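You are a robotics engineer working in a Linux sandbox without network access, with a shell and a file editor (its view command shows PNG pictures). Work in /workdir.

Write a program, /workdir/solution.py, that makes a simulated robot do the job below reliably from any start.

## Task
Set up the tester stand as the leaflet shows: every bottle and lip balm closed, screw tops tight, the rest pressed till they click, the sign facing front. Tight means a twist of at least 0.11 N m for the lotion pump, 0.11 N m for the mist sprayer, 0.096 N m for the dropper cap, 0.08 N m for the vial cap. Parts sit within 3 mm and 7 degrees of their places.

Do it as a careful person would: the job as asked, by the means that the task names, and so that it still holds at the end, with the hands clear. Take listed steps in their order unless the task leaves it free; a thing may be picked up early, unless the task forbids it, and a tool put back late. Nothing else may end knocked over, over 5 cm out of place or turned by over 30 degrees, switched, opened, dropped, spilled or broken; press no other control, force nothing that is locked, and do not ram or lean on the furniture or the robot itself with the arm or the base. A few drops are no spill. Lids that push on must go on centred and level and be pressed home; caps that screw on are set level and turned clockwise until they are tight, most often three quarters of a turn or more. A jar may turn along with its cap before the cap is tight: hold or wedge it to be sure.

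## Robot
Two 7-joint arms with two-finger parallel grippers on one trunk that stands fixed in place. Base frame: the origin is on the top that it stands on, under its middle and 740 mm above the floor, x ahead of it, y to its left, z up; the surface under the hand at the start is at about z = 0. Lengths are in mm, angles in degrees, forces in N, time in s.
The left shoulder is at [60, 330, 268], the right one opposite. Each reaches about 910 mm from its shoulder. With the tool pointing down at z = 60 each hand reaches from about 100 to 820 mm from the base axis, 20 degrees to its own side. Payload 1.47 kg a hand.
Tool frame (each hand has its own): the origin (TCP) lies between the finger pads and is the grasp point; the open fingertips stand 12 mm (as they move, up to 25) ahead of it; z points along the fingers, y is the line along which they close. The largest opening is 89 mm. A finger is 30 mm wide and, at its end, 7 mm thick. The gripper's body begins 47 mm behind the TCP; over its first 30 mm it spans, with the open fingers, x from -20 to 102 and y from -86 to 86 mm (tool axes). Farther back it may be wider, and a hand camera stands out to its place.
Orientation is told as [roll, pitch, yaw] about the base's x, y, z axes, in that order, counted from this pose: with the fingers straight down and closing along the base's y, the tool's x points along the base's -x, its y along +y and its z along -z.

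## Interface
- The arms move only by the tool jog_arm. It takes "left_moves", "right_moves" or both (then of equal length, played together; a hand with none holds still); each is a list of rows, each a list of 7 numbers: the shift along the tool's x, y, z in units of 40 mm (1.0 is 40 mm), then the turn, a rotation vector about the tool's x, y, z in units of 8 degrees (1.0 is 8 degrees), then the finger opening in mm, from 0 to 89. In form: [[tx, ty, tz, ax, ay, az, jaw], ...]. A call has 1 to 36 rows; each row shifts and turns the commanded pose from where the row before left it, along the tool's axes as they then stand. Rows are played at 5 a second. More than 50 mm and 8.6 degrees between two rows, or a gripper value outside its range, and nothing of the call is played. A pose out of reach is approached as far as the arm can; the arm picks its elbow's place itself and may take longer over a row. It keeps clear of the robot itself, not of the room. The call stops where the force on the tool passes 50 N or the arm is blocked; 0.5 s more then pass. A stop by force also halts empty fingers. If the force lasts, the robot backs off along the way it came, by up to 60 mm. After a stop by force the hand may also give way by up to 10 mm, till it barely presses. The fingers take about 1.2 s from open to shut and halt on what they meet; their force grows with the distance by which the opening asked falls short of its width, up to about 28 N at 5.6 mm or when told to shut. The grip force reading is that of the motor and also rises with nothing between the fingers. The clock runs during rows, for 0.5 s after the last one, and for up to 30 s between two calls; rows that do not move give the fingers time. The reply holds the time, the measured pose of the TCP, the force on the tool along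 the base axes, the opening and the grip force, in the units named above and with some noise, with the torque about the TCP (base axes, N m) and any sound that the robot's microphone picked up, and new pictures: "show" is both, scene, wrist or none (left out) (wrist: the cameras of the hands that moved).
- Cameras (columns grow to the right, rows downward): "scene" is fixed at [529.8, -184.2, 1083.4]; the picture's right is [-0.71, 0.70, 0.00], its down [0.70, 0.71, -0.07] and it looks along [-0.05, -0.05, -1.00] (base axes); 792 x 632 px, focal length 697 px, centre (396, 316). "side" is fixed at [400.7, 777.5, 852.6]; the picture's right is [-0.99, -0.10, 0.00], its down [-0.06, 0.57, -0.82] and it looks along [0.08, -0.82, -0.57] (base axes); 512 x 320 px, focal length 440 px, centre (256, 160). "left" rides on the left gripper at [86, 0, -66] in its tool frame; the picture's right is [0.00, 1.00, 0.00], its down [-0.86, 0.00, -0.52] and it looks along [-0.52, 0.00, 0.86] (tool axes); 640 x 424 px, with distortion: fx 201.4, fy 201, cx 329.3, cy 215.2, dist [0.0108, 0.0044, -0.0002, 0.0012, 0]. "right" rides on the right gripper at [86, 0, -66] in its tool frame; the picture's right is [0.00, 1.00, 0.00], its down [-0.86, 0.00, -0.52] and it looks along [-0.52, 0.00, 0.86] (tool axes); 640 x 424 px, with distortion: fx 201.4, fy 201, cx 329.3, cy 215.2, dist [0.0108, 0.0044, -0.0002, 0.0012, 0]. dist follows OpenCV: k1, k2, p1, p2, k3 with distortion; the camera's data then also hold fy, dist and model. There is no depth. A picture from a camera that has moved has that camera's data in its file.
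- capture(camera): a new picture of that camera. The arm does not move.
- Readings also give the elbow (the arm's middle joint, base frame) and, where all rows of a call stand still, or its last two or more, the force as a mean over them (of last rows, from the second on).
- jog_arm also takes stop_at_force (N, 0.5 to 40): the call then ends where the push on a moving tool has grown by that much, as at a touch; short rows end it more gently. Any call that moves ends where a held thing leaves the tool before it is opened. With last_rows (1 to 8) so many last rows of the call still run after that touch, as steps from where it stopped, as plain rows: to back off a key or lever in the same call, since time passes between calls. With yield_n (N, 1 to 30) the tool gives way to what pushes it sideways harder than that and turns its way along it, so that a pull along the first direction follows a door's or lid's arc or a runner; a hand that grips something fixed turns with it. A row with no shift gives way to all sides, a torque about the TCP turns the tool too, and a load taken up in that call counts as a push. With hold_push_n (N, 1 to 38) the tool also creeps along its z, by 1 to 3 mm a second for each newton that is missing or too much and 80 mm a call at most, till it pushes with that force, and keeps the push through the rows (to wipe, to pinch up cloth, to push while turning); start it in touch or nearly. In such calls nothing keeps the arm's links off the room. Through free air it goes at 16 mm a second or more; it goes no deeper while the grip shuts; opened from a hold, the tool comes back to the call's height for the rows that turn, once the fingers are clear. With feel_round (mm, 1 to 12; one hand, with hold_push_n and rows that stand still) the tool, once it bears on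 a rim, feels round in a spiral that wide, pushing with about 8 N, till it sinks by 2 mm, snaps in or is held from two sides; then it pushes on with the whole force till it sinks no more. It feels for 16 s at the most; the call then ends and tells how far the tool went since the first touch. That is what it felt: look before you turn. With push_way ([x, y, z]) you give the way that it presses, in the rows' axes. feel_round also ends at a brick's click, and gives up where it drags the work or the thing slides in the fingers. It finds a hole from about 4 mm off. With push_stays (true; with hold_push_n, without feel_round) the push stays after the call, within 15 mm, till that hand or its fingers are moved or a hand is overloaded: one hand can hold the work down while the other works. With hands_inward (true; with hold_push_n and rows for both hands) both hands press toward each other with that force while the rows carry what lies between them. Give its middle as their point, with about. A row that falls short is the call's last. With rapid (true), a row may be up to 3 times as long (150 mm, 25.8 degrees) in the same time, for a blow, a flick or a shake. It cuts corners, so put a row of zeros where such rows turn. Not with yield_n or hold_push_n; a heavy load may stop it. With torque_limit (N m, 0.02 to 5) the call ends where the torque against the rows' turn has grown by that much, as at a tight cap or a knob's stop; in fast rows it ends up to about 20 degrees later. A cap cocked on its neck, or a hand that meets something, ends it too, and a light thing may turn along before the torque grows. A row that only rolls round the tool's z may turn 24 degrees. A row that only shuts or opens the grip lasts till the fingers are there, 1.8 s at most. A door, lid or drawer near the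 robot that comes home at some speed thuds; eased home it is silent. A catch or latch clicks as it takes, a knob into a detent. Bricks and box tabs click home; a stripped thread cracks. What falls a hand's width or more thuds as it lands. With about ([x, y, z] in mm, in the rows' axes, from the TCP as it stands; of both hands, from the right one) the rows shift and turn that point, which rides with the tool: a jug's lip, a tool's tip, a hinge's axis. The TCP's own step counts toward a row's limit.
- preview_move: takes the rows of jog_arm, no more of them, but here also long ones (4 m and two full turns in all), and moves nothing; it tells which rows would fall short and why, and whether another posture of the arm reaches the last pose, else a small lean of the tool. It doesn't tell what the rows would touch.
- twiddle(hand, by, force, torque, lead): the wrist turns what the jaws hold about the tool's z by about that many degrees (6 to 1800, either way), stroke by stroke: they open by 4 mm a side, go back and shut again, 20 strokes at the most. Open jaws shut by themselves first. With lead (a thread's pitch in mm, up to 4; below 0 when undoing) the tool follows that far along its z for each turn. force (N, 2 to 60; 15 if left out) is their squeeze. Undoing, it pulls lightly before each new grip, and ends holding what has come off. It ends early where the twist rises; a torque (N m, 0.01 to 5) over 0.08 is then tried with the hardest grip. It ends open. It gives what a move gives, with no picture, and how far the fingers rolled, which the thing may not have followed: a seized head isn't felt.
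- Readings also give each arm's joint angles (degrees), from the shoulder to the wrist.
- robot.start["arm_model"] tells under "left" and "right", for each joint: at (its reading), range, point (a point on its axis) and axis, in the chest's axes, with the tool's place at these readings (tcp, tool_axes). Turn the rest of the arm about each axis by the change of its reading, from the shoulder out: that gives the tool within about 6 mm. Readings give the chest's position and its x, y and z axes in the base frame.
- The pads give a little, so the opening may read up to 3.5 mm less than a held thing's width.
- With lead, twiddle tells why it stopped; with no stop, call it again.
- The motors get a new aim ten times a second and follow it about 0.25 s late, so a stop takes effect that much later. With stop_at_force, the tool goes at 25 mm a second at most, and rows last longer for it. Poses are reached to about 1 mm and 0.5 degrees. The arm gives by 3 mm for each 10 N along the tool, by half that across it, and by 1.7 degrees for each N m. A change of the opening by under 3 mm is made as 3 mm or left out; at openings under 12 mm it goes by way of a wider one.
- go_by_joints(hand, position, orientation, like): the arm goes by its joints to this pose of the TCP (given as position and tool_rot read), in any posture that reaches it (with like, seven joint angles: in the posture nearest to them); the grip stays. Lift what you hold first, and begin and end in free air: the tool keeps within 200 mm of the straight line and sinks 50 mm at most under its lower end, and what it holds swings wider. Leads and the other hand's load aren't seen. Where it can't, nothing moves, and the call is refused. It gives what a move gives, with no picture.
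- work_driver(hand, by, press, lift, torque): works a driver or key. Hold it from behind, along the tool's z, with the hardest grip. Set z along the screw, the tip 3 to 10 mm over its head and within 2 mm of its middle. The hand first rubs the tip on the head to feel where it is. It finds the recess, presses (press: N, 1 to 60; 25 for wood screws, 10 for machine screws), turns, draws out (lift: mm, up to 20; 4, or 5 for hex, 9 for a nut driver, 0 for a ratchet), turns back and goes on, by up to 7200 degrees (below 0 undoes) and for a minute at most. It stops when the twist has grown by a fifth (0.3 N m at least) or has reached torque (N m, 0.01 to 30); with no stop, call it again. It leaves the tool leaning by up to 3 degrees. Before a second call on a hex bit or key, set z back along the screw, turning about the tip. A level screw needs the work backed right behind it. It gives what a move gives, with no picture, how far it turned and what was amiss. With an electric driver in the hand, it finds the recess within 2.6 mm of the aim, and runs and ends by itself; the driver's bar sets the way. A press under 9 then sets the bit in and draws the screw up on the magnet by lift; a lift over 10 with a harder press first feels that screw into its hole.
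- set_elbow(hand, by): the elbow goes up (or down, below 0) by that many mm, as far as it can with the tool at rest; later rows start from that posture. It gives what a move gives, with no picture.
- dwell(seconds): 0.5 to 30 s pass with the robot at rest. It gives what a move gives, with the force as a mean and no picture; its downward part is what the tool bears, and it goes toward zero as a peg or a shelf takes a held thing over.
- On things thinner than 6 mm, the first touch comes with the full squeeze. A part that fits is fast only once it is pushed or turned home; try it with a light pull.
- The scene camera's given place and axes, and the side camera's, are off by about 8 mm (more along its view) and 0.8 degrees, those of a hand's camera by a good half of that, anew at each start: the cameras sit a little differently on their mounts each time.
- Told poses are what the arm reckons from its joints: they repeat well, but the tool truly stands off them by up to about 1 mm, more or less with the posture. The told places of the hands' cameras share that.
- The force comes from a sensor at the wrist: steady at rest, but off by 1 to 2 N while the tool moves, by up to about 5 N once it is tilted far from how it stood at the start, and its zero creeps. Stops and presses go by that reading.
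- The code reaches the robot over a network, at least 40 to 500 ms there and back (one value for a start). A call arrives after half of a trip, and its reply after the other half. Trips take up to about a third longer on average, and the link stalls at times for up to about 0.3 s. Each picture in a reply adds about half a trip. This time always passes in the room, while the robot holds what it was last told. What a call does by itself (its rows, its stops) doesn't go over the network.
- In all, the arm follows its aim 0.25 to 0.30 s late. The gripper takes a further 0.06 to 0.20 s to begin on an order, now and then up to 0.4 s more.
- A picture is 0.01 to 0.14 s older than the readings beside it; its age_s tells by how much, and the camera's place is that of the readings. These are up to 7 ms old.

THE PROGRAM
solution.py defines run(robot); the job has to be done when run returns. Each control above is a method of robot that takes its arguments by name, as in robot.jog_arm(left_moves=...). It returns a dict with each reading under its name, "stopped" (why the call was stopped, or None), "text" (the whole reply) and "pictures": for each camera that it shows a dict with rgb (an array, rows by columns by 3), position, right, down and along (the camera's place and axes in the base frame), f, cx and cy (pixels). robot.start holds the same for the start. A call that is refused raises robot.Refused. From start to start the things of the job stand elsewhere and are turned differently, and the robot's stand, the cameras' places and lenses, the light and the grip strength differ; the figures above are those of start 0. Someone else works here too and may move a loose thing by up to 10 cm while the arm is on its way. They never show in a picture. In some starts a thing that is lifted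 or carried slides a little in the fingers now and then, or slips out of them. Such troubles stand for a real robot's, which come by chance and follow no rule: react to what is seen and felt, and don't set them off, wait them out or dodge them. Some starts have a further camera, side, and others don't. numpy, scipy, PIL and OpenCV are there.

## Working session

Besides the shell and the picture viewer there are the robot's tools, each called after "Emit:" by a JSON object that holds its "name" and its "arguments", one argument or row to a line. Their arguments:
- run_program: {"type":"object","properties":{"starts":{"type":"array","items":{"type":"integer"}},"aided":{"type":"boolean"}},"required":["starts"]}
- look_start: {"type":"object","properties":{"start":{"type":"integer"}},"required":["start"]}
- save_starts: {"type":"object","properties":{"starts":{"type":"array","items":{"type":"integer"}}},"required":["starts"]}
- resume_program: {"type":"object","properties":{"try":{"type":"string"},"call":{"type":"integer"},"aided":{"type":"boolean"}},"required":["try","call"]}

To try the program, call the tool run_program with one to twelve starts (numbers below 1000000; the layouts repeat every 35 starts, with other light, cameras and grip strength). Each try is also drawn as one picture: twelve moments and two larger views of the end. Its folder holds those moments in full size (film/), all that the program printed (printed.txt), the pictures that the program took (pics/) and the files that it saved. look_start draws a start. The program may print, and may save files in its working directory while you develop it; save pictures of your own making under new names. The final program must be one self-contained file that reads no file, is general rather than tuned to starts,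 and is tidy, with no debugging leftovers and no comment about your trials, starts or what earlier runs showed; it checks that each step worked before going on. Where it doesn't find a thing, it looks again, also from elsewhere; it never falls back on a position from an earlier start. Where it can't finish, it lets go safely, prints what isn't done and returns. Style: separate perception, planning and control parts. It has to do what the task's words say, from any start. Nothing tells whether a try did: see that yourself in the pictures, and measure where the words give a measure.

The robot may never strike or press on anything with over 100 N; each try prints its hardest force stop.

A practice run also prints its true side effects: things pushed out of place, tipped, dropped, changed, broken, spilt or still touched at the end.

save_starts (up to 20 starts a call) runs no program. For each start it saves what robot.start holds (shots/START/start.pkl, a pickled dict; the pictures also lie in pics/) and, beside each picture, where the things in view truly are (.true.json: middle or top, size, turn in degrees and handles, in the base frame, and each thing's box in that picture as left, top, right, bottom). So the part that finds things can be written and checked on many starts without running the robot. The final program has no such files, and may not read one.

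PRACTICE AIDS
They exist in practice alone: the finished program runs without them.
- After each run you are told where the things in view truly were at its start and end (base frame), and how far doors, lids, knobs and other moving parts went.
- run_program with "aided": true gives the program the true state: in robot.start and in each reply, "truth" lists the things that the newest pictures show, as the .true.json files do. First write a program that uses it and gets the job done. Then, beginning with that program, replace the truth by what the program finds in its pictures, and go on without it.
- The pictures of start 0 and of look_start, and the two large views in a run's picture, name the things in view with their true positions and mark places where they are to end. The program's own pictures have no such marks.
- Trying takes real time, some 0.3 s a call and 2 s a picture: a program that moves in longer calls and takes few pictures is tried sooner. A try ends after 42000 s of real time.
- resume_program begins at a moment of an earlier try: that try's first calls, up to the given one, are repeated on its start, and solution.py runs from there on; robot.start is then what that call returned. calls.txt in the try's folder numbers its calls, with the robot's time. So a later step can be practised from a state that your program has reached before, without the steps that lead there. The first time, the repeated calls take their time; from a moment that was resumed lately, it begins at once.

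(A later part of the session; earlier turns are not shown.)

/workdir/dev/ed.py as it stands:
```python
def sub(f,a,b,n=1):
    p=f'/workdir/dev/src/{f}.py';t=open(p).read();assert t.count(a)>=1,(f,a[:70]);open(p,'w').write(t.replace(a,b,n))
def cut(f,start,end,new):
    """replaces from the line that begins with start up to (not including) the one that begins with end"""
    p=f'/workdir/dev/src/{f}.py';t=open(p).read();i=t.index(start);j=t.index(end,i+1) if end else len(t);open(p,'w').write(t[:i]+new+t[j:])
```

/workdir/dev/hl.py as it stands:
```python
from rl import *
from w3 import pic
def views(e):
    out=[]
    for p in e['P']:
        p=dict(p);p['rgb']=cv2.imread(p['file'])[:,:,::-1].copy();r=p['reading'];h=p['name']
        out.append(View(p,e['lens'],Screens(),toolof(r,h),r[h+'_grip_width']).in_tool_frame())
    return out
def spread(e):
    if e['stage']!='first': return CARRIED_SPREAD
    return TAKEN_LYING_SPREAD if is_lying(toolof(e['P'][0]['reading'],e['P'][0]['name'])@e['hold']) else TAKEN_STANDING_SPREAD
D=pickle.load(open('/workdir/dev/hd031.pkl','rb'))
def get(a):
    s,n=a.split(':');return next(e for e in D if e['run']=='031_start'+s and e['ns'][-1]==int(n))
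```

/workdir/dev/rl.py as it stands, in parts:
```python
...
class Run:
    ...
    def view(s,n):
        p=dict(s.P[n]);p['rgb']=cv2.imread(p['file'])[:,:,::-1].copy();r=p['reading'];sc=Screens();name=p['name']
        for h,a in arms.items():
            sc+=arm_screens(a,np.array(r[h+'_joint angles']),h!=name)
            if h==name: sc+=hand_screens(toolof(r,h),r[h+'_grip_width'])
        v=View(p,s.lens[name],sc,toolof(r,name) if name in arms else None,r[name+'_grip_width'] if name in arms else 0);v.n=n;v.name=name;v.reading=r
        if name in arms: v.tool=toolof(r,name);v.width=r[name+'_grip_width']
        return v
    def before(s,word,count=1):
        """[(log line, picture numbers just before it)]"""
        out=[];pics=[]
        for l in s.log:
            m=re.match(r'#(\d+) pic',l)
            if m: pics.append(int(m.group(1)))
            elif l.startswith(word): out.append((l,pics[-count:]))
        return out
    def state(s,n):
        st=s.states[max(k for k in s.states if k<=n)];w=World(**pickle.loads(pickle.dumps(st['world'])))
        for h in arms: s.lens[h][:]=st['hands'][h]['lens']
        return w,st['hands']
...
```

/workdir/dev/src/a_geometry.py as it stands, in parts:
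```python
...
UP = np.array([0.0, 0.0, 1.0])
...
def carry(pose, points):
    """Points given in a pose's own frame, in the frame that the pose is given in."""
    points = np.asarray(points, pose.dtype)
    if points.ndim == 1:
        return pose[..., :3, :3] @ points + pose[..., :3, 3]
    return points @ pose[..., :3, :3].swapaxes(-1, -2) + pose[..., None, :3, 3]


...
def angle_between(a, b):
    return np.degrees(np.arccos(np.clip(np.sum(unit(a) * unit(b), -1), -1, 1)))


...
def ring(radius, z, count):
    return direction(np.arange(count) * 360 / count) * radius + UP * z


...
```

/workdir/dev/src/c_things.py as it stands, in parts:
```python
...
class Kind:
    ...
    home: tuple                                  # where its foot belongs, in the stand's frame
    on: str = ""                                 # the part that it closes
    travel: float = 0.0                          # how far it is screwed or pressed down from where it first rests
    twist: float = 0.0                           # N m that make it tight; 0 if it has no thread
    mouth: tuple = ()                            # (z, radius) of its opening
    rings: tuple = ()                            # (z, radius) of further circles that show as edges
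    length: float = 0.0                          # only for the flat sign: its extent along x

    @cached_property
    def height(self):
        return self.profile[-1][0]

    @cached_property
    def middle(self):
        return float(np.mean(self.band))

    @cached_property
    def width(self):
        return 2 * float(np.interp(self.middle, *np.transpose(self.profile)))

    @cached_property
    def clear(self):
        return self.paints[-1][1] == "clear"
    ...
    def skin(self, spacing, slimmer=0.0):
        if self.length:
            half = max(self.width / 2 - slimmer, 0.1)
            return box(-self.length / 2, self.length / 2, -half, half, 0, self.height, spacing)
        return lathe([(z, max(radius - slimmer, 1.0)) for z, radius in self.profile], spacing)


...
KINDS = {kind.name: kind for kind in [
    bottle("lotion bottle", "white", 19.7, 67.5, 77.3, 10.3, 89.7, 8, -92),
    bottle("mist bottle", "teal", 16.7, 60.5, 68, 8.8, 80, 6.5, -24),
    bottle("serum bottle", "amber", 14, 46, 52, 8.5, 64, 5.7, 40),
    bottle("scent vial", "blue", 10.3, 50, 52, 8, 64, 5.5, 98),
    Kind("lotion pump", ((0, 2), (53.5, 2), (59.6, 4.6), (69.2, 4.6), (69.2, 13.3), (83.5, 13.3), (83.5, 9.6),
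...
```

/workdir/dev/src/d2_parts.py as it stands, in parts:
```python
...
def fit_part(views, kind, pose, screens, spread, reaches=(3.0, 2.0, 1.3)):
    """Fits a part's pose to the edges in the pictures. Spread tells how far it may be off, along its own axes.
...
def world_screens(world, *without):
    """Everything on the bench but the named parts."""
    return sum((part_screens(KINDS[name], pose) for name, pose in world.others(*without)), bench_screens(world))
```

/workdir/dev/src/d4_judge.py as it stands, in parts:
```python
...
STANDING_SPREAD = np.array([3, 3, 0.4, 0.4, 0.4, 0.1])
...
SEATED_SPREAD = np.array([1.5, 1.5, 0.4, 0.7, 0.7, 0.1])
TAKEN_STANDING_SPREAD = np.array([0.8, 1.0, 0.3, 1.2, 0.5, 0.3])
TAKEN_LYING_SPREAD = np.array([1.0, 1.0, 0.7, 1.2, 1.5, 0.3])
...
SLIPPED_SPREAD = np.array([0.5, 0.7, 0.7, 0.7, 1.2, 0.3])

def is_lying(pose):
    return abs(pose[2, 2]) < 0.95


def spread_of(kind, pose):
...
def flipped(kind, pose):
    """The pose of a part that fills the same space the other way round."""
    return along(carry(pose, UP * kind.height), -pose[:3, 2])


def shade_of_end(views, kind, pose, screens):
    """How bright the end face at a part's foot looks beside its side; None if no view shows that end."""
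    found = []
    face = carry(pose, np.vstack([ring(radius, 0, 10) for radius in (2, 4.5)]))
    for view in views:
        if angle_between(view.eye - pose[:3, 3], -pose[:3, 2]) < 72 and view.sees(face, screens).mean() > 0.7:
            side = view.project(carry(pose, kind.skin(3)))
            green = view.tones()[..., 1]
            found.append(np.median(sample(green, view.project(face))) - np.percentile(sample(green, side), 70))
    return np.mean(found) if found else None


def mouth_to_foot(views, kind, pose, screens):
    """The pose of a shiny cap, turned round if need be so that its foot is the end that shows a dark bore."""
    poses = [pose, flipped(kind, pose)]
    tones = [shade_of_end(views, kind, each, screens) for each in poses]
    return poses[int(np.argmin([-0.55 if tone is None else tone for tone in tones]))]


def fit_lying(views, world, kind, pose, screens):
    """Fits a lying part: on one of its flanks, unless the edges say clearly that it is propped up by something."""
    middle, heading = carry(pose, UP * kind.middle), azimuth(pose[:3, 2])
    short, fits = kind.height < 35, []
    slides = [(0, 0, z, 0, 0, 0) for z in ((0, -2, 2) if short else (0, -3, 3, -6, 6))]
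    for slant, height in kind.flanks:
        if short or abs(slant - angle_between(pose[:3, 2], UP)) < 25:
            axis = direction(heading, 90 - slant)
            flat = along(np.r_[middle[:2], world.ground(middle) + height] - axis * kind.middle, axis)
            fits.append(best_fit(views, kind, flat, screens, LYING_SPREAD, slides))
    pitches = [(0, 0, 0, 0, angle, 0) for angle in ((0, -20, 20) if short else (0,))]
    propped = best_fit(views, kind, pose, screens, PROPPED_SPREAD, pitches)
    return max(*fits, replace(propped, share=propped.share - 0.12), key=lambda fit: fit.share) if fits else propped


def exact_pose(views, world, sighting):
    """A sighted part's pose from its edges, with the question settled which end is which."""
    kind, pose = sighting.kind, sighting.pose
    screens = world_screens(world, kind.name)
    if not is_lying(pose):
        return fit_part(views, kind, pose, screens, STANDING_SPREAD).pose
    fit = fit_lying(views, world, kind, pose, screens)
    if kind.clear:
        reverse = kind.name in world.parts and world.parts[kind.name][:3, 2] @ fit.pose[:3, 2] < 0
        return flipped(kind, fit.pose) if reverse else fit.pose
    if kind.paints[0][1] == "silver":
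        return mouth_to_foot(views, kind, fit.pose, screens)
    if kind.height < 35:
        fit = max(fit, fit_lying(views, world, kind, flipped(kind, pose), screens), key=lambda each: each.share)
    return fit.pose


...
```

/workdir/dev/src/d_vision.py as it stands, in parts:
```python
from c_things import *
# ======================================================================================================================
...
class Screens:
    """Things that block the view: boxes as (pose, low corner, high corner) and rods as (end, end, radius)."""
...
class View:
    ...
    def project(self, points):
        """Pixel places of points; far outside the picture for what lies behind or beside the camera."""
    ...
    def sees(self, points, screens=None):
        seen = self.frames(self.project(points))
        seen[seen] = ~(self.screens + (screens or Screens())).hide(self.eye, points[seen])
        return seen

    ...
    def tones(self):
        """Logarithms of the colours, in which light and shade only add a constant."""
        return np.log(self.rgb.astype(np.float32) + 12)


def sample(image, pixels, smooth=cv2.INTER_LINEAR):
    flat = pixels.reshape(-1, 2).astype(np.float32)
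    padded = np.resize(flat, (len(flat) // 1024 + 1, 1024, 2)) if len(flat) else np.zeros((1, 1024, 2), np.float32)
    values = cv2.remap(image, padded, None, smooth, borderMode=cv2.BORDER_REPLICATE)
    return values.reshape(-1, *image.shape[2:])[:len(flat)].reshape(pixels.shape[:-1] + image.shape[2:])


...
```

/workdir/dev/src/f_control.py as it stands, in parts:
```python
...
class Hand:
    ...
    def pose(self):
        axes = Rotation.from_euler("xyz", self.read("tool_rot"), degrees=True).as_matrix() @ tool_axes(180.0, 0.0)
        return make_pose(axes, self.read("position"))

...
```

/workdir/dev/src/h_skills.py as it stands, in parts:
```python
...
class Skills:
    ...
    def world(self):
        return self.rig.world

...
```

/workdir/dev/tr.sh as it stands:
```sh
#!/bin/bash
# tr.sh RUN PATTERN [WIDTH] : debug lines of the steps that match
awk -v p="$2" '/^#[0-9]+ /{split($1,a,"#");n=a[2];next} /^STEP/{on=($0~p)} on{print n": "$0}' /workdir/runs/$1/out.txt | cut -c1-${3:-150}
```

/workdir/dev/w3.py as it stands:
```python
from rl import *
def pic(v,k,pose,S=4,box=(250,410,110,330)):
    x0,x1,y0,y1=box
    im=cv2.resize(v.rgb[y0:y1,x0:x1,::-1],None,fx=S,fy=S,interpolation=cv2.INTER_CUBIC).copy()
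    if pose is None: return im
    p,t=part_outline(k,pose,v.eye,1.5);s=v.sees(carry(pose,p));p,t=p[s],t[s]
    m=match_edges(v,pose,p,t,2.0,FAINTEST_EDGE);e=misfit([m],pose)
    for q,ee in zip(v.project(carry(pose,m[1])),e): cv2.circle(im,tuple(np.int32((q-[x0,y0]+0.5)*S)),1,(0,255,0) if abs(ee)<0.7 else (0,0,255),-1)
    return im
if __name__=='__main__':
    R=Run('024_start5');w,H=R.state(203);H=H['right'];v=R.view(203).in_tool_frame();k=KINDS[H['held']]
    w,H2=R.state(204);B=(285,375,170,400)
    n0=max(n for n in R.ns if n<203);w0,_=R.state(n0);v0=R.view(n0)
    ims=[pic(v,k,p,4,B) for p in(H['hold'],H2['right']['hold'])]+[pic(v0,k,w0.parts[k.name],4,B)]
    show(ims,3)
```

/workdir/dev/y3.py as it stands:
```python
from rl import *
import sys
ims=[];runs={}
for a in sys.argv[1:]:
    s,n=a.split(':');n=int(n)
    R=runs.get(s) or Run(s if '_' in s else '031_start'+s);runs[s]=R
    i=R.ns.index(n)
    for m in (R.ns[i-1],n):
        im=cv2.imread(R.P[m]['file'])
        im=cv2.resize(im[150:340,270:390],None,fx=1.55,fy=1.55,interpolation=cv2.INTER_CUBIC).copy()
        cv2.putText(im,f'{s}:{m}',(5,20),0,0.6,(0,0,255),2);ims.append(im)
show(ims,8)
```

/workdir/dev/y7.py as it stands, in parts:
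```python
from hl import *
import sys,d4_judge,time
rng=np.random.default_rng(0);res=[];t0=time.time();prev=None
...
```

View /workdir/pics/m.png

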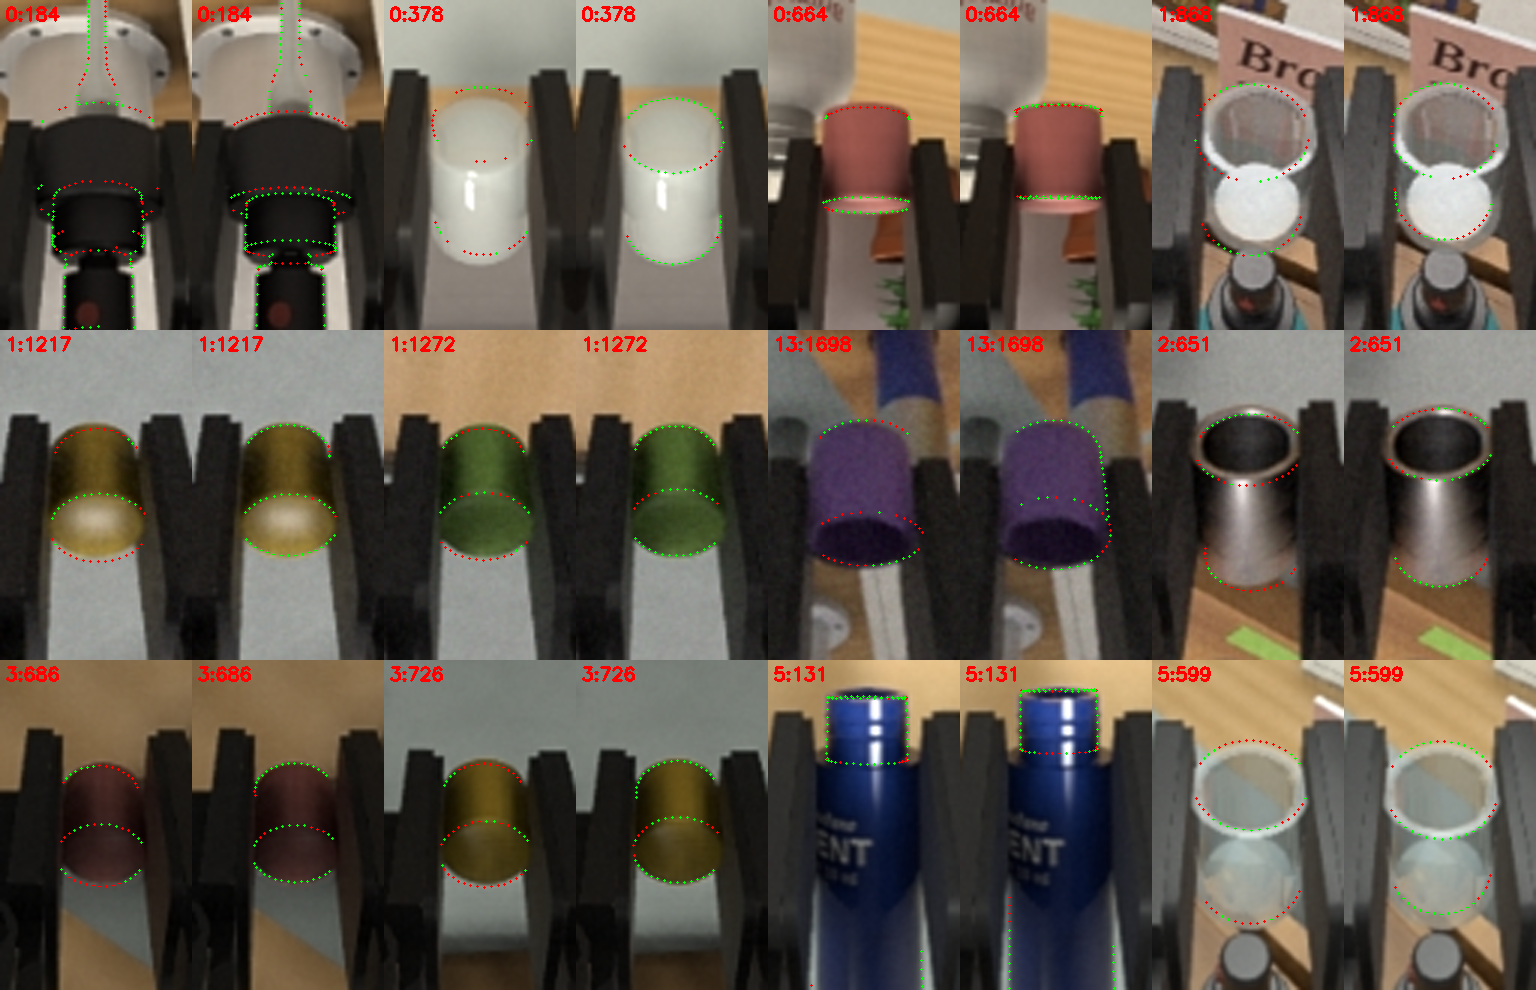

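```bash
cd /workdir/dev; python - <<'E'
from ed import *
sub('c_things','"blue", 10.3, 50, 52, 8, 64, 5.5, 98)','"blue", 10.3, 51.3, 51.8, 8.1, 64, 5.5, 98)')
sub('d4_judge','TAKEN_STANDING_SPREAD = np.array([0.8, 1.0, 0.3, 1.2, 0.5, 0.3])','TAKEN_STANDING_SPREAD = np.array([0.7, 1.0, 0.6, 1.2, 0.5, 0.3])')
E
cat > y9.py <<'E'
from hl import *
def hollow(view,kind,pose,level,way):
    centre=carry(pose,UP*level);ang=angle_between(view.eye-centre,way*pose[:3,2])
    if ang>70: return None
    bore,outer=kind.mouth[1],kind.width/2
    rim,inside=(carry(pose,ring(r,level,24)) for r in((bore+outer)/2-0.1,bore-1.5))
    seen=view.sees(rim)&view.sees(inside)
    if seen.sum()<10: return None
    t=view.tones().mean(2);d=sample(t,view.project(rim[seen]))-sample(t,view.project(inside[seen]))
    return np.median(d),np.percentile(d,25),ang
rows={}
for e in D:
    k=KINDS[e['kind']]
    if k.mouth[:1]!=(0,): continue
    v=views(e)[-1];p=e['primary']
    for end,(lv,way) in(('top',(k.height,1)),('foot',(0,-1))):
        h=hollow(v,k,p,lv,way)
        if h: rows.setdefault((k.name=='vial cap',end),[]).append((round(float(h[0]),2),f"{e['run'][9:]}:{e['ns'][-1]}",round(h[2])))
for key,r in rows.items():
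    r.sort();print(key,len(r),[x[0] for x in r[:3]],[x for x in r if x[0]>-0.03] if key[1]=='top' else r)
E
python y9.py
```

```text
(True, 'top') 29 [-0.2, -0.2, -0.19] [(0.25, '2:654', 49), (0.5, '2:661', 53), (0.51, '2:750', 53), (0.6, '2:658', 53), (0.62, '2:651', 49)]
(False, 'top') 131 [-0.37, -0.35, -0.33] [(-0.02, '0:784', 49), (-0.02, '2:996', 30), (-0.02, '5:887', 54), (-0.02, '5:893', 54), (-0.01, '2:1036', 47), (-0.01, '5:978', 53), (0.0, '13:1387', 51), (0.0, '8:967', 48), (0.01, '13:1383', 50), (0.01, '5:1019', 52), (0.02, '13:1608', 62), (0.02, '8:963', 48), (0.03, '8:913', 49), (0.04, '13:1376', 51), (0.04, '2:1042', 47), (0.05, '5:982', 53), (0.06, '3:726', 46), (0.06, '5:1023', 52), (0.06, '8:959', 49), (0.07, '1:1355', 60), (0.08, '1:1272', 49), (0.08, '1:1357', 60), (0.08, '8:1000', 60), (0.09, '8:1006', 60), (0.1, '13:1818', 52), (0.1, '8:1002', 60), (0.12, '13:1706', 52), (0.13, '8:1010', 60), (0.22, '2:1320', 47), (0.24, '2:1328', 47), (0.25, '2:1324', 47), (0.3, '13:1702', 52), (0.32, '1:1373', 47), (0.34, '13:1698', 63), (0.36, '2:1066', 49), (0.36, '2:1415', 47), (0.37, '2:1074', 49), (0.39, '2:1318', 47), (0.47, '2:1161', 49), (0.48, '13:1696', 63), (0.49, '2:1070', 49), (0.53, '13:1930', 34), (0.53, '13:1938', 34), (0.6, '13:1934', 34), (0.6, '2:1064', 49), (0.69, '13:1928', 34), (0.7, '2:1203', 47), (0.74, '13:2025', 34), (0.8, '2:1180', 47), (0.84, '2:1300', 47), (0.85, '2:1182', 47), (0.86, '2:1213', 47), (0.88, '2:1184', 47), (0.89, '2:1209', 47), (0.93, '2:1205', 47)]
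(True, 'foot') 2 [0.83, 0.92] [(0.83, '1:944', 40), (0.92, '1:946', 40)]
```

```bash
cd /workdir/dev; python - <<'E'
from ed import *
cut('d4_judge','def shade_of_end','def fit_lying','''def hollowness(views, kind, pose, screens):
    """How much darker a cap's foot looks inside its mouth than on the rim; None if no view shows that end."""
    pose = fit_part(views, kind, pose, screens, SLIPPED_SPREAD, reaches=(2.0, 1.3)).pose
    bore, found = kind.mouth[1], []
    rim, inside = (carry(pose, ring(radius, 0, 24)) for radius in ((bore + kind.width / 2) / 2 - 0.1, bore - 1.8))
    for view in views:
        seen = view.sees(rim, screens) & view.sees(inside, screens)
        if angle_between(view.eye - pose[:3, 3], -pose[:3, 2]) < 70 and seen.sum() > 10:
            tones = view.tones().mean(2)
            found.append(np.median(sample(tones, view.project(rim[seen])) - sample(tones, view.project(inside[seen]))))
    return np.mean(found) if found else None


def wrong_way_round(views, kind, pose, screens):
    """Whether the views show that a cap has its mouth at the end that is taken for its top."""
    foot, top = (hollowness(views, kind, each, screens) for each in (pose, flipped(kind, pose)))
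    return (HOLLOW if top is None else top) > (HOLLOW if foot is None else foot)


''')
sub('d4_judge','''    if not is_lying(pose):
        return fit_part(views, kind, pose, screens, STANDING_SPREAD).pose
    fit = fit_lying(views, world, kind, pose, screens)
    if kind.clear:
        reverse = kind.name in world.parts and world.parts[kind.name][:3, 2] @ fit.pose[:3, 2] < 0
        return flipped(kind, fit.pose) if reverse else fit.pose
    if kind.paints[0][1] == "silver":
        return mouth_to_foot(views, kind, fit.pose, screens)
    if kind.height < 35:
''','''    lying = is_lying(pose)
    fit = fit_lying(views, world, kind, pose, screens) if lying else fit_part(views, kind, pose, screens, STANDING_SPREAD)
    if kind.clear or kind.is_cap:
        known = world.parts.get(kind.name, pose)
        pose = flipped(kind, fit.pose) if known[:3, 2] @ fit.pose[:3, 2] < -0.5 else fit.pose
        return flipped(kind, pose) if kind.is_cap and wrong_way_round(views, kind, pose, screens) else pose
    if lying and kind.height < 35:
''')
sub('d4_judge','\n\n\ndef is_lying','\nHOLLOW = 0.17                                    # the hollowness that tells an open end from a closed one\n\n\ndef is_lying')
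sub('c_things','''    @cached_property
    def stands(self):''','''    @cached_property
    def is_cap(self):
        """Whether it is a plain cup that shows a mouth at its foot."""
        return self.mouth[:1] == (0,)

    @cached_property
    def stands(self):''')
E
cat > y9.py <<'E'
from hl import *
rows={}
for e in D:
    k=KINDS[e['kind']]
    if not k.is_cap: continue
    h=hollowness(views(e),k,flipped(k,e['primary']),Screens())
    if h is not None: rows.setdefault((k.name=='vial cap','hold'),[]).append((round(float(h),2),f"{e['run'][9:]}:{e['ns'][-1]}"))
for s in(0,1,2,3,5,8,13):
    R=Run(f'031_start{s}')
    for l,ns in R.before('LOCATE',3):
        name=' '.join(l.split()[1:3]);k=KINDS.get(name)
        if not k or not k.is_cap: continue
        ns=ns if name=='vial cap' else ns[1:];w,_=R.state(min(n for n in R.states if n>ns[-1]))
        if name not in w.parts: continue
        vs=[R.view(n) for n in ns];p=w.parts[name];sc=world_screens(w,name)
        h=[hollowness(vs,k,q,sc) for q in(flipped(k,p),p)]
        if h[0] is not None: rows.setdefault((k.name=='vial cap','locate'),[]).append((round(float(h[0]),2),f"{s}:{ns[-1]}",h[1] and round(float(h[1]),2)))
for key,r in rows.items():
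    r.sort(key=lambda x:x[0]);print(key,len(r),[x[0] for x in r[:3]],[x for x in r if x[0]>0.04 or key==(True,'locate')])
E
python y9.py;  ./tr.sh 031_start1 "purple cap" 100
```

```text
(True, 'hold') 29 [-0.23, -0.23, -0.23] [(0.32, '2:654'), (0.66, '2:661'), (0.72, '2:658'), (0.78, '2:750'), (0.88, '2:651')]
(False, 'hold') 131 [-0.4, -0.36, -0.36] [(0.05, '8:963'), (0.07, '2:1042'), (0.07, '3:726'), (0.08, '1:1355'), (0.08, '1:1357'), (0.09, '8:1000'), (0.1, '1:1272'), (0.14, '13:1706'), (0.14, '8:1010'), (0.15, '8:1002'), (0.15, '8:1006'), (0.16, '13:1818'), (0.25, '13:1702'), (0.25, '2:1328'), (0.29, '1:1373'), (0.3, '2:1320'), (0.33, '2:1324'), (0.4, '2:1415'), (0.41, '2:1070'), (0.42, '2:1074'), (0.44, '13:1698'), (0.45, '2:1066'), (0.45, '2:1318'), (0.5, '13:1930'), (0.51, '2:1161'), (0.54, '13:1696'), (0.55, '13:1938'), (0.63, '13:1934'), (0.63, '2:1064'), (0.74, '13:1928'), (0.77, '2:1203'), (0.81, '2:1209'), (0.82, '13:2025'), (0.83, '2:1213'), (0.85, '2:1180'), (0.85, '2:1182'), (0.86, '2:1184'), (0.87, '2:1205'), (0.94, '2:1300')]
(True, 'locate') 9 [-0.11, -0.02, 0.01] [(-0.11, '2:641', None), (-0.02, '0:411', 0.26), (0.01, '0:434', 0.1), (0.01, '2:789', 0.04), (0.01, '8:620', 0.45), (0.01, '13:1082', 0.63), (0.02, '2:761', 0.37), (0.03, '1:957', 0.35), (0.03, '2:613', 0.09)]
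(False, 'locate') 46 [-0.14, -0.08, -0.08] [(0.06, '13:1315', 0.57), (0.28, '13:1888', None), (0.32, '13:1828', None), (0.39, '13:1858', None), (0.47, '13:1918', None), (0.58, '13:1686', None), (0.83, '2:1193', None), (0.93, '2:1054', None), (1.04, '2:1170', None), (1.12, '2:1308', None), (1.21, '2:1050', None)]
1327: STEP purple cap
1335: LOCATE purple cap set() [221.5 153.9   9.7] [ 2.  10.   0.1] h-95 t0
1335: PLAN purple cap 14.7 right [ 8.3 -0.  29.2] (-95, -15, 35, 9.2) (-115, -15, 35, 1.6)
1337: Trouble: the right arm finds no free way.
1337: STEP purple cap
1342: LOCATE purple cap set() [221.6 154.    9. ] [-0.1  0.1 -0.8] h-104 t0
1342: PLAN purple cap 15.4 right [14.3 -0.  27.7] (-85, -15, 35, 10.3) (-115, -15, 35, 1.8)
1348: SIGHT purple cap 0.80 0.82 n82 d0.54 [-0.7 -1.1  0.1]
1350: SIGHT purple cap 0.82 0.80 n97 d0.51 [0.1 0.  0.1]
1355: HOLD 0.85 n95 d1.25 [ 3.5 -0.9 -3.9] 1.5
1355: Trouble: the right arm finds no free way.
1357: HOLD 0.80 n84 d0.34 [0.1 0.3 0.1] 0.0
1361: STEP purple cap
1362: A view is left out: the right arm finds no free way.
1362: A view is left out: the right arm finds no free way.
1362: LOCATE purple cap set() [221.8 153.3  12.1] [0. 0. 0.] h144 t0
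1362: PLAN purple cap 14.2 right [ 6.  0. 28.] (-85, 0, 35, 10.5) (35, 0, 35, 1.5)
1366: SIGHT purple cap 0.92 0.92 n79 d0.47 [-1.1 -1.2  0. ]
1368: SIGHT purple cap 0.90 0.91 n90 d0.47 [ 0.1  0.3 -0.1]
1373: HOLD 0.77 n66 d0.40 [ 0.7 -0.4  0.1] 0.3
1379: HOLD 0.77 n61 d0.41 [0.  0.5 0.2] 0.1
1383: HOLD 0.82 n126 d0.41 [-0.   0.2 -0.2] 0.0
1383: SEATED purple tube 0.84 n183 d0.42 [ 0.2 -0.7 -0. ] [ 89.9 -43.4  16. ]
1386: INSERT purple cap gap 12.6 foot 77.4 [0.8 0.6]
1387: HOLD 0.75 n63 d0.41 [ 0.  -0.1  0. ] 0.0
1390: INSERT purple cap gap 13.1 foot 77.8 [-0.2  0. ]
1394: INSERT purple cap gap 11.3 foot 76.0 [0.2 0.2]
1397: INSERT purple cap gap 13.0 foot 77.7 [-0.2 -0.1]
1401: INSERT purple cap gap 12.4 foot 77.1 [0.7 0.3]
1405: INSERT purple cap gap 12.8 foot 77.5 [-0.1  0.5]
1409: INSERT purple cap gap 11.2 foot 75.9 [0.  0.9]
1412: INSERT purple cap gap 0.8 foot 65.5 [-0.1  0.3]
1415: SEATED purple cap 0.85 n141 d0.48 [-0.6 -0.1 -0. ] [ 90.2 -43.   65.4]
1419: SEATED purple cap 0.81 n134 d0.50 [0.5 0.2 0. ] [ 90.  -43.5  65.5]
1426: PRESS purple cap first 0.5 last -0.7 top 80.0 1
```

```bash
cd /workdir/dev; python - <<'E'
from ed import *
cut('d4_judge','def hollowness','def wrong_way_round','''def hollowness(views, kind, pose, screens):
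    """How much darker a cap's foot looks inside its mouth than around it; None if no view shows that end."""
    pose = fit_part(views, kind, pose, screens, SLIPPED_SPREAD, reaches=(2.0, 1.3)).pose
    bore, found = kind.mouth[1], []
    rim, inside = (carry(pose, ring(radius, 0, 24)) for radius in ((bore + kind.width / 2) / 2 - 0.1, bore - 1.8))
    for view in views:
        seen = view.sees(rim, screens) & view.sees(inside, screens)
        if angle_between(view.eye - pose[:3, 3], -pose[:3, 2]) < 70 and seen.sum() > 10:
            tones = view.tones().mean(2)
            on_rim, within, side, core = (sample(tones, view.project(points)) for points in (
                rim[seen], inside[seen], carry(pose, kind.skin(3)), carry(pose, ring(bore / 2, 0, 12))))
            found.append(max(np.median(on_rim - within), np.percentile(side, 70) - np.median(core) - 0.4))
    return np.mean(found) if found else None


''')
E
python y9.py
```

```text
(True, 'hold') 29 [-0.23, -0.23, -0.23] [(0.32, '2:654'), (0.66, '2:661'), (0.72, '2:658'), (0.78, '2:750'), (0.88, '2:651')]
(False, 'hold') 131 [-0.4, -0.36, -0.36] [(0.05, '8:963'), (0.07, '2:1042'), (0.07, '3:726'), (0.08, '1:1355'), (0.08, '1:1357'), (0.09, '8:1000'), (0.1, '1:1272'), (0.14, '8:1010'), (0.15, '8:1002'), (0.15, '8:1006'), (0.25, '2:1328'), (0.29, '1:1373'), (0.3, '2:1320'), (0.33, '2:1324'), (0.4, '2:1415'), (0.41, '2:1070'), (0.42, '2:1074'), (0.45, '2:1066'), (0.45, '2:1318'), (0.46, '13:1702'), (0.5, '13:1930'), (0.51, '2:1161'), (0.53, '13:1698'), (0.55, '13:1938'), (0.62, '13:1818'), (0.63, '13:1934'), (0.63, '2:1064'), (0.67, '13:1696'), (0.74, '13:1928'), (0.77, '2:1203'), (0.81, '13:1706'), (0.81, '2:1209'), (0.82, '13:2025'), (0.83, '2:1213'), (0.85, '2:1180'), (0.85, '2:1182'), (0.86, '2:1184'), (0.87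, '2:1205'), (0.94, '2:1300')]
(True, 'locate') 9 [-0.11, -0.02, 0.01] [(-0.11, '2:641', None), (-0.02, '0:411', 0.41), (0.01, '0:434', 0.68), (0.01, '2:789', 0.89), (0.01, '8:620', 0.95), (0.01, '13:1082', 1.01), (0.02, '2:761', 0.89), (0.03, '1:957', 1.02), (0.03, '2:613', 0.55)]
(False, 'locate') 46 [-0.14, -0.08, -0.08] [(0.08, '13:1315', 0.58), (0.48, '13:1888', None), (0.51, '13:1858', None), (0.58, '13:1828', None), (0.63, '13:1918', None), (0.73, '13:1686', None), (0.86, '2:1193', None), (0.93, '2:1054', None), (1.04, '2:1170', None), (1.12, '2:1308', None), (1.21, '2:1050', None)]
```

```bash
cd /workdir/dev; sed -i 's/^HOLLOW = 0.17 /HOLLOW = 0.3  /' src/d4_judge.py; for s in 13 8 3 2; do ./tr.sh 031_start$s "wide cover|slim cover" 100 | grep -v "SIGHT\|LOCATE" | awk '/INSERT/{c++; if(c>5 && c%6)next} !/INSERT/{c=0} 1' | head -32; echo; done; python y3.py 13:456 1:469 5:434
```

```text
437: STEP wide cover
444: PLAN wide cover 3.0 right [-0.  -0.  29.4] (-35, 0, 43, 1.9) (-75, 0, 43, 1.0)
454: HOLD 0.52 n99 d0.43 [-0.1 -0.1 -0.1] 0.5
456: HOLD 0.79 n102 d1.25 [-11.3  -0.    9.5] 1.0
460: HOLD 0.76 n198 d0.36 [-0.1 -0.1  0.2] 0.2
460: WAYUP 0.389
460: SEATED lotion pump 0.80 n527 d0.38 [ 0.  -1.2 -0.2] [-93.5  16.9  43.3]
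463: INSERT wide cover gap 11.9 foot 139.7 [0.2 0.3]
464: HOLD 0.74 n99 d0.37 [-0.   0.   0.1] 0.1
467: INSERT wide cover gap 11.8 foot 139.6 [-0.  -0.1]
470: INSERT wide cover gap 11.9 foot 139.7 [ 0.2 -0.5]
473: INSERT wide cover gap 11.9 foot 139.7 [0.1 0.3]
476: INSERT wide cover gap 11.7 foot 139.5 [0.5 0.4]
479: INSERT wide cover gap 11.7 foot 139.4 [ 0.1 -0.1]
482: INSERT wide cover gap 11.7 foot 139.5 [0.7 0.3]
500: INSERT wide cover gap 11.9 foot 139.7 [0.  0.1]
518: INSERT wide cover gap 12.0 foot 139.8 [0.1 0.6]
536: INSERT wide cover gap 11.8 foot 139.5 [ 0.4 -0.4]
548: Trouble: the wide cover does not go into its place.
551: HOLD 0.69 n103 d0.37 [-0.   0.3  0.2] 0.1
555: STEP wide cover
562: PLAN wide cover 1.4 right [ 0.  -0.  29.4] (-55, 0, 43, 0.6) (-55, 0, 43, 0.8)
572: HOLD 0.76 n99 d1.27 [-11.2  -0.   10.1] 0.8
574: HOLD 0.72 n100 d0.37 [0.  0.2 0.7] 0.2
578: HOLD 0.68 n200 d0.37 [-0.  -0.3 -0.2] 0.3
578: WAYUP 0.312
578: SEATED lotion pump 0.78 n518 d0.39 [ 0.4  0.6 -0. ] [-93.4  16.1  43.3]
581: INSERT wide cover gap 10.8 foot 138.6 [0.4 0.1]
582: HOLD 0.70 n100 d0.37 [-0.   0.1 -0.2] 0.2
585: INSERT wide cover gap 10.9 foot 138.8 [-0.3 -0.3]
588: INSERT wide cover gap 11.1 foot 139.0 [1.  1.1]
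591: INSERT wide cover gap 10.9 foot 138.7 [ 0.6 -0.4]

457: STEP wide cover
464: PLAN wide cover 1.4 right [-0.  -0.  29.4] (-65, 0, 43, 0.6) (-125, 0, 43, 0.7)
474: HOLD 0.65 n96 d0.41 [-0.1  0.4 -0.1] 0.1
476: HOLD 0.57 n114 d0.38 [ 0.   0.3 -0.1] 0.3
480: HOLD 0.56 n193 d0.37 [ 0.  -0.3 -0.3] 0.3
480: WAYUP 0.349
480: SEATED lotion pump 0.65 n542 d0.39 [ 0.2  0.8 -0.1] [-92.4  17.   43.6]
483: INSERT wide cover gap 5.4 foot 132.8 [-0.3 -0.1]
484: HOLD 0.80 n96 d0.37 [0.1 0.1 0.2] 0.1
487: SEATED wide cover 0.79 n272 d0.47 [-1.  -1.1  0.1] [-92.4  18.5 128.2]
491: SEATED wide cover 0.78 n254 d0.47 [ 0.4 -0.   0. ] [-92.7  18.2 128.2]
500: PRESS wide cover first 1.2 last 0.0 top 154.5 1
501: STEP slim cover
508: PLAN slim cover 5.1 right [-21.    0.   17.5] (-143, 0, 40, 0.4) (-245, 90, 40, 2.5)
518: HOLD 0.58 n71 d0.75 [-0.2  0.5 -0.4] 0.3
521: HOLD 0.58 n74 d0.43 [-1.  -0.2 -0.1] 0.1
525: HOLD 0.56 n144 d0.41 [ 0.2 -0.2  0. ] 0.1
525: WAYUP -0.062
525: Trouble: the slim cover is held upside down.
529: HOLD 0.69 n59 d2.06 [-17.2  -0.8  -2.3] 14.9
532: STEP slim cover
539: PLAN slim cover 5.0 right [-21.   0.  19.] (-269, 0, 40, 0.5) (-245, 90, 40, 2.2)
549: HOLD 0.74 n77 d0.73 [ 0.2 -0.1 -0.1] 0.2
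552: HOLD 0.87 n77 d1.53 [ 1.6 -0.1 -2.8] 2.0
556: HOLD 0.63 n158 d0.42 [0.6 0.3 0.1] 0.1
556: WAYUP 0.429
556: SEATED mist sprayer 0.68 n386 d0.42 [ 0.1 -1.3  0. ] [-24.3  18.   43.7]
559: INSERT slim cover gap 8.5 foot 127.1 [0.2 0.4]
560: HOLD 0.83 n78 d0.42 [ 0.1 -0.2  0. ] 0.0
563: INSERT slim cover gap 7.2 foot 125.8 [0.5 0.4]
566: INSERT slim cover gap 8.5 foot 127.3 [0.3 0.6]
569: INSERT slim cover gap 8.5 foot 127.1 [ 0.7 -0.4]

397: STEP wide cover
404: PLAN wide cover 17.3 right [-16.6   0.1  27.1] (-185, 20, 43, 14.0) (-65, 20, 43, 1.5)
416: HOLD 0.83 n78 d0.34 [-0.6  0.3 -0.3] 0.1
423: HOLD 0.84 n76 d0.53 [-0.1  0.6  0.7] 0.1
427: HOLD 0.79 n157 d0.52 [ 0.1  0.  -0.5] 0.3
427: WAYUP 0.367
427: SEATED lotion pump 0.81 n504 d0.40 [ 1.   1.3 -0.1] [-92.7  14.8  43.5]
430: INSERT wide cover gap 6.0 foot 133.6 [0.4 0.3]
431: HOLD 0.91 n76 d0.53 [-0.1 -0.1  0.5] 0.1
434: INSERT wide cover gap 5.5 foot 133.1 [-0.1 -0.1]
437: INSERT wide cover gap 7.0 foot 134.6 [0.9 0.3]
440: INSERT wide cover gap 5.7 foot 133.3 [ 0.1 -0.7]
443: INSERT wide cover gap 6.5 foot 134.0 [ 0.1 -0.7]
446: INSERT wide cover gap 5.1 foot 132.7 [-0.1  0.6]
449: SEATED wide cover 0.83 n227 d0.43 [-0.4 -0.8  0.1] [-93.   15.6 128.1]
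453: SEATED wide cover 0.87 n237 d0.47 [0.1 0.2 0. ] [-92.9  15.4 128.1]
460: PRESS wide cover first 0.9 last -0.4 top 154.2 1
461: STEP slim cover
468: PLAN slim cover 5.8 right [-21.    0.   17.5] (-50, 1, 40, 0.4) (-245, 90, 40, 3.2)
478: HOLD 0.75 n67 d0.75 [-0.1  0.5 -0. ] 0.7
483: HOLD 0.58 n69 d0.42 [ 0.1 -0.4  0.1] 0.1
487: HOLD 0.69 n136 d0.40 [-0.4 -0.1 -0. ] 0.1
487: WAYUP -0.084
487: Trouble: the slim cover is held upside down.
490: HOLD 0.60 n60 d0.42 [-0.4  0.2  0. ] 0.1
494: STEP slim cover
501: PLAN slim cover 4.5 right [-21.    0.   17.5] (-267, 0, 40, 0.5) (-245, 90, 40, 1.7)
511: HOLD 0.85 n71 d0.74 [-0.1 -0.4 -0.3] 0.3
514: HOLD 0.76 n72 d0.41 [0.2 0.1 0. ] 0.2
518: HOLD 0.77 n143 d0.40 [ 0.3 -0.1  0. ] 0.2
518: WAYUP 0.450
518: SEATED mist sprayer 0.67 n148 d0.47 [ 0.3  0.2 -0. ] [-23.7  15.7  43.7]

491: STEP wide cover
498: PLAN wide cover 1.3 right [ 0.  -0.  29.4] (-55, 0, 43, 0.5) (-105, 0, 43, 0.7)
508: HOLD 0.68 n91 d0.41 [ 0.1 -0.2  0. ] 0.7
510: HOLD 0.65 n89 d0.40 [-0.  -0.2 -0.2] 0.2
514: HOLD 0.67 n172 d0.39 [-0.  -0.2  0.1] 0.3
514: WAYUP 0.255
514: SEATED lotion pump 0.77 n523 d0.39 [1.6 2.  0.1] [-91.6  14.1  44.4]
517: INSERT wide cover gap 6.6 foot 134.4 [0.8 0. ]
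518: HOLD 0.84 n88 d0.39 [-0.  -0.1 -0.6] 0.2
521: INSERT wide cover gap 1.2 foot 129.0 [0.3 0.3]
524: SEATED wide cover 0.83 n258 d0.46 [-1.  -0.8  0.1] [-91.4  15.4 129. ]
528: SEATED wide cover 0.86 n240 d0.47 [-0.   0.4  0.1] [-91.1  15.1 129. ]
536: PRESS wide cover first 2.3 last 1.1 top 155.9 1
537: STEP slim cover
561: Trouble: no way is found to bring the slim cover to its place.
561: STEP slim cover
570: Trouble: no way is found to bring the slim cover to its place.
570: STEP slim cover
578: Trouble: no way is found to bring the slim cover to its place.
578: STEP slim cover
598: Trouble: the slim cover is not to be found.
598: STEP slim cover
607: Trouble: no way is found to bring the slim cover to its place.
```

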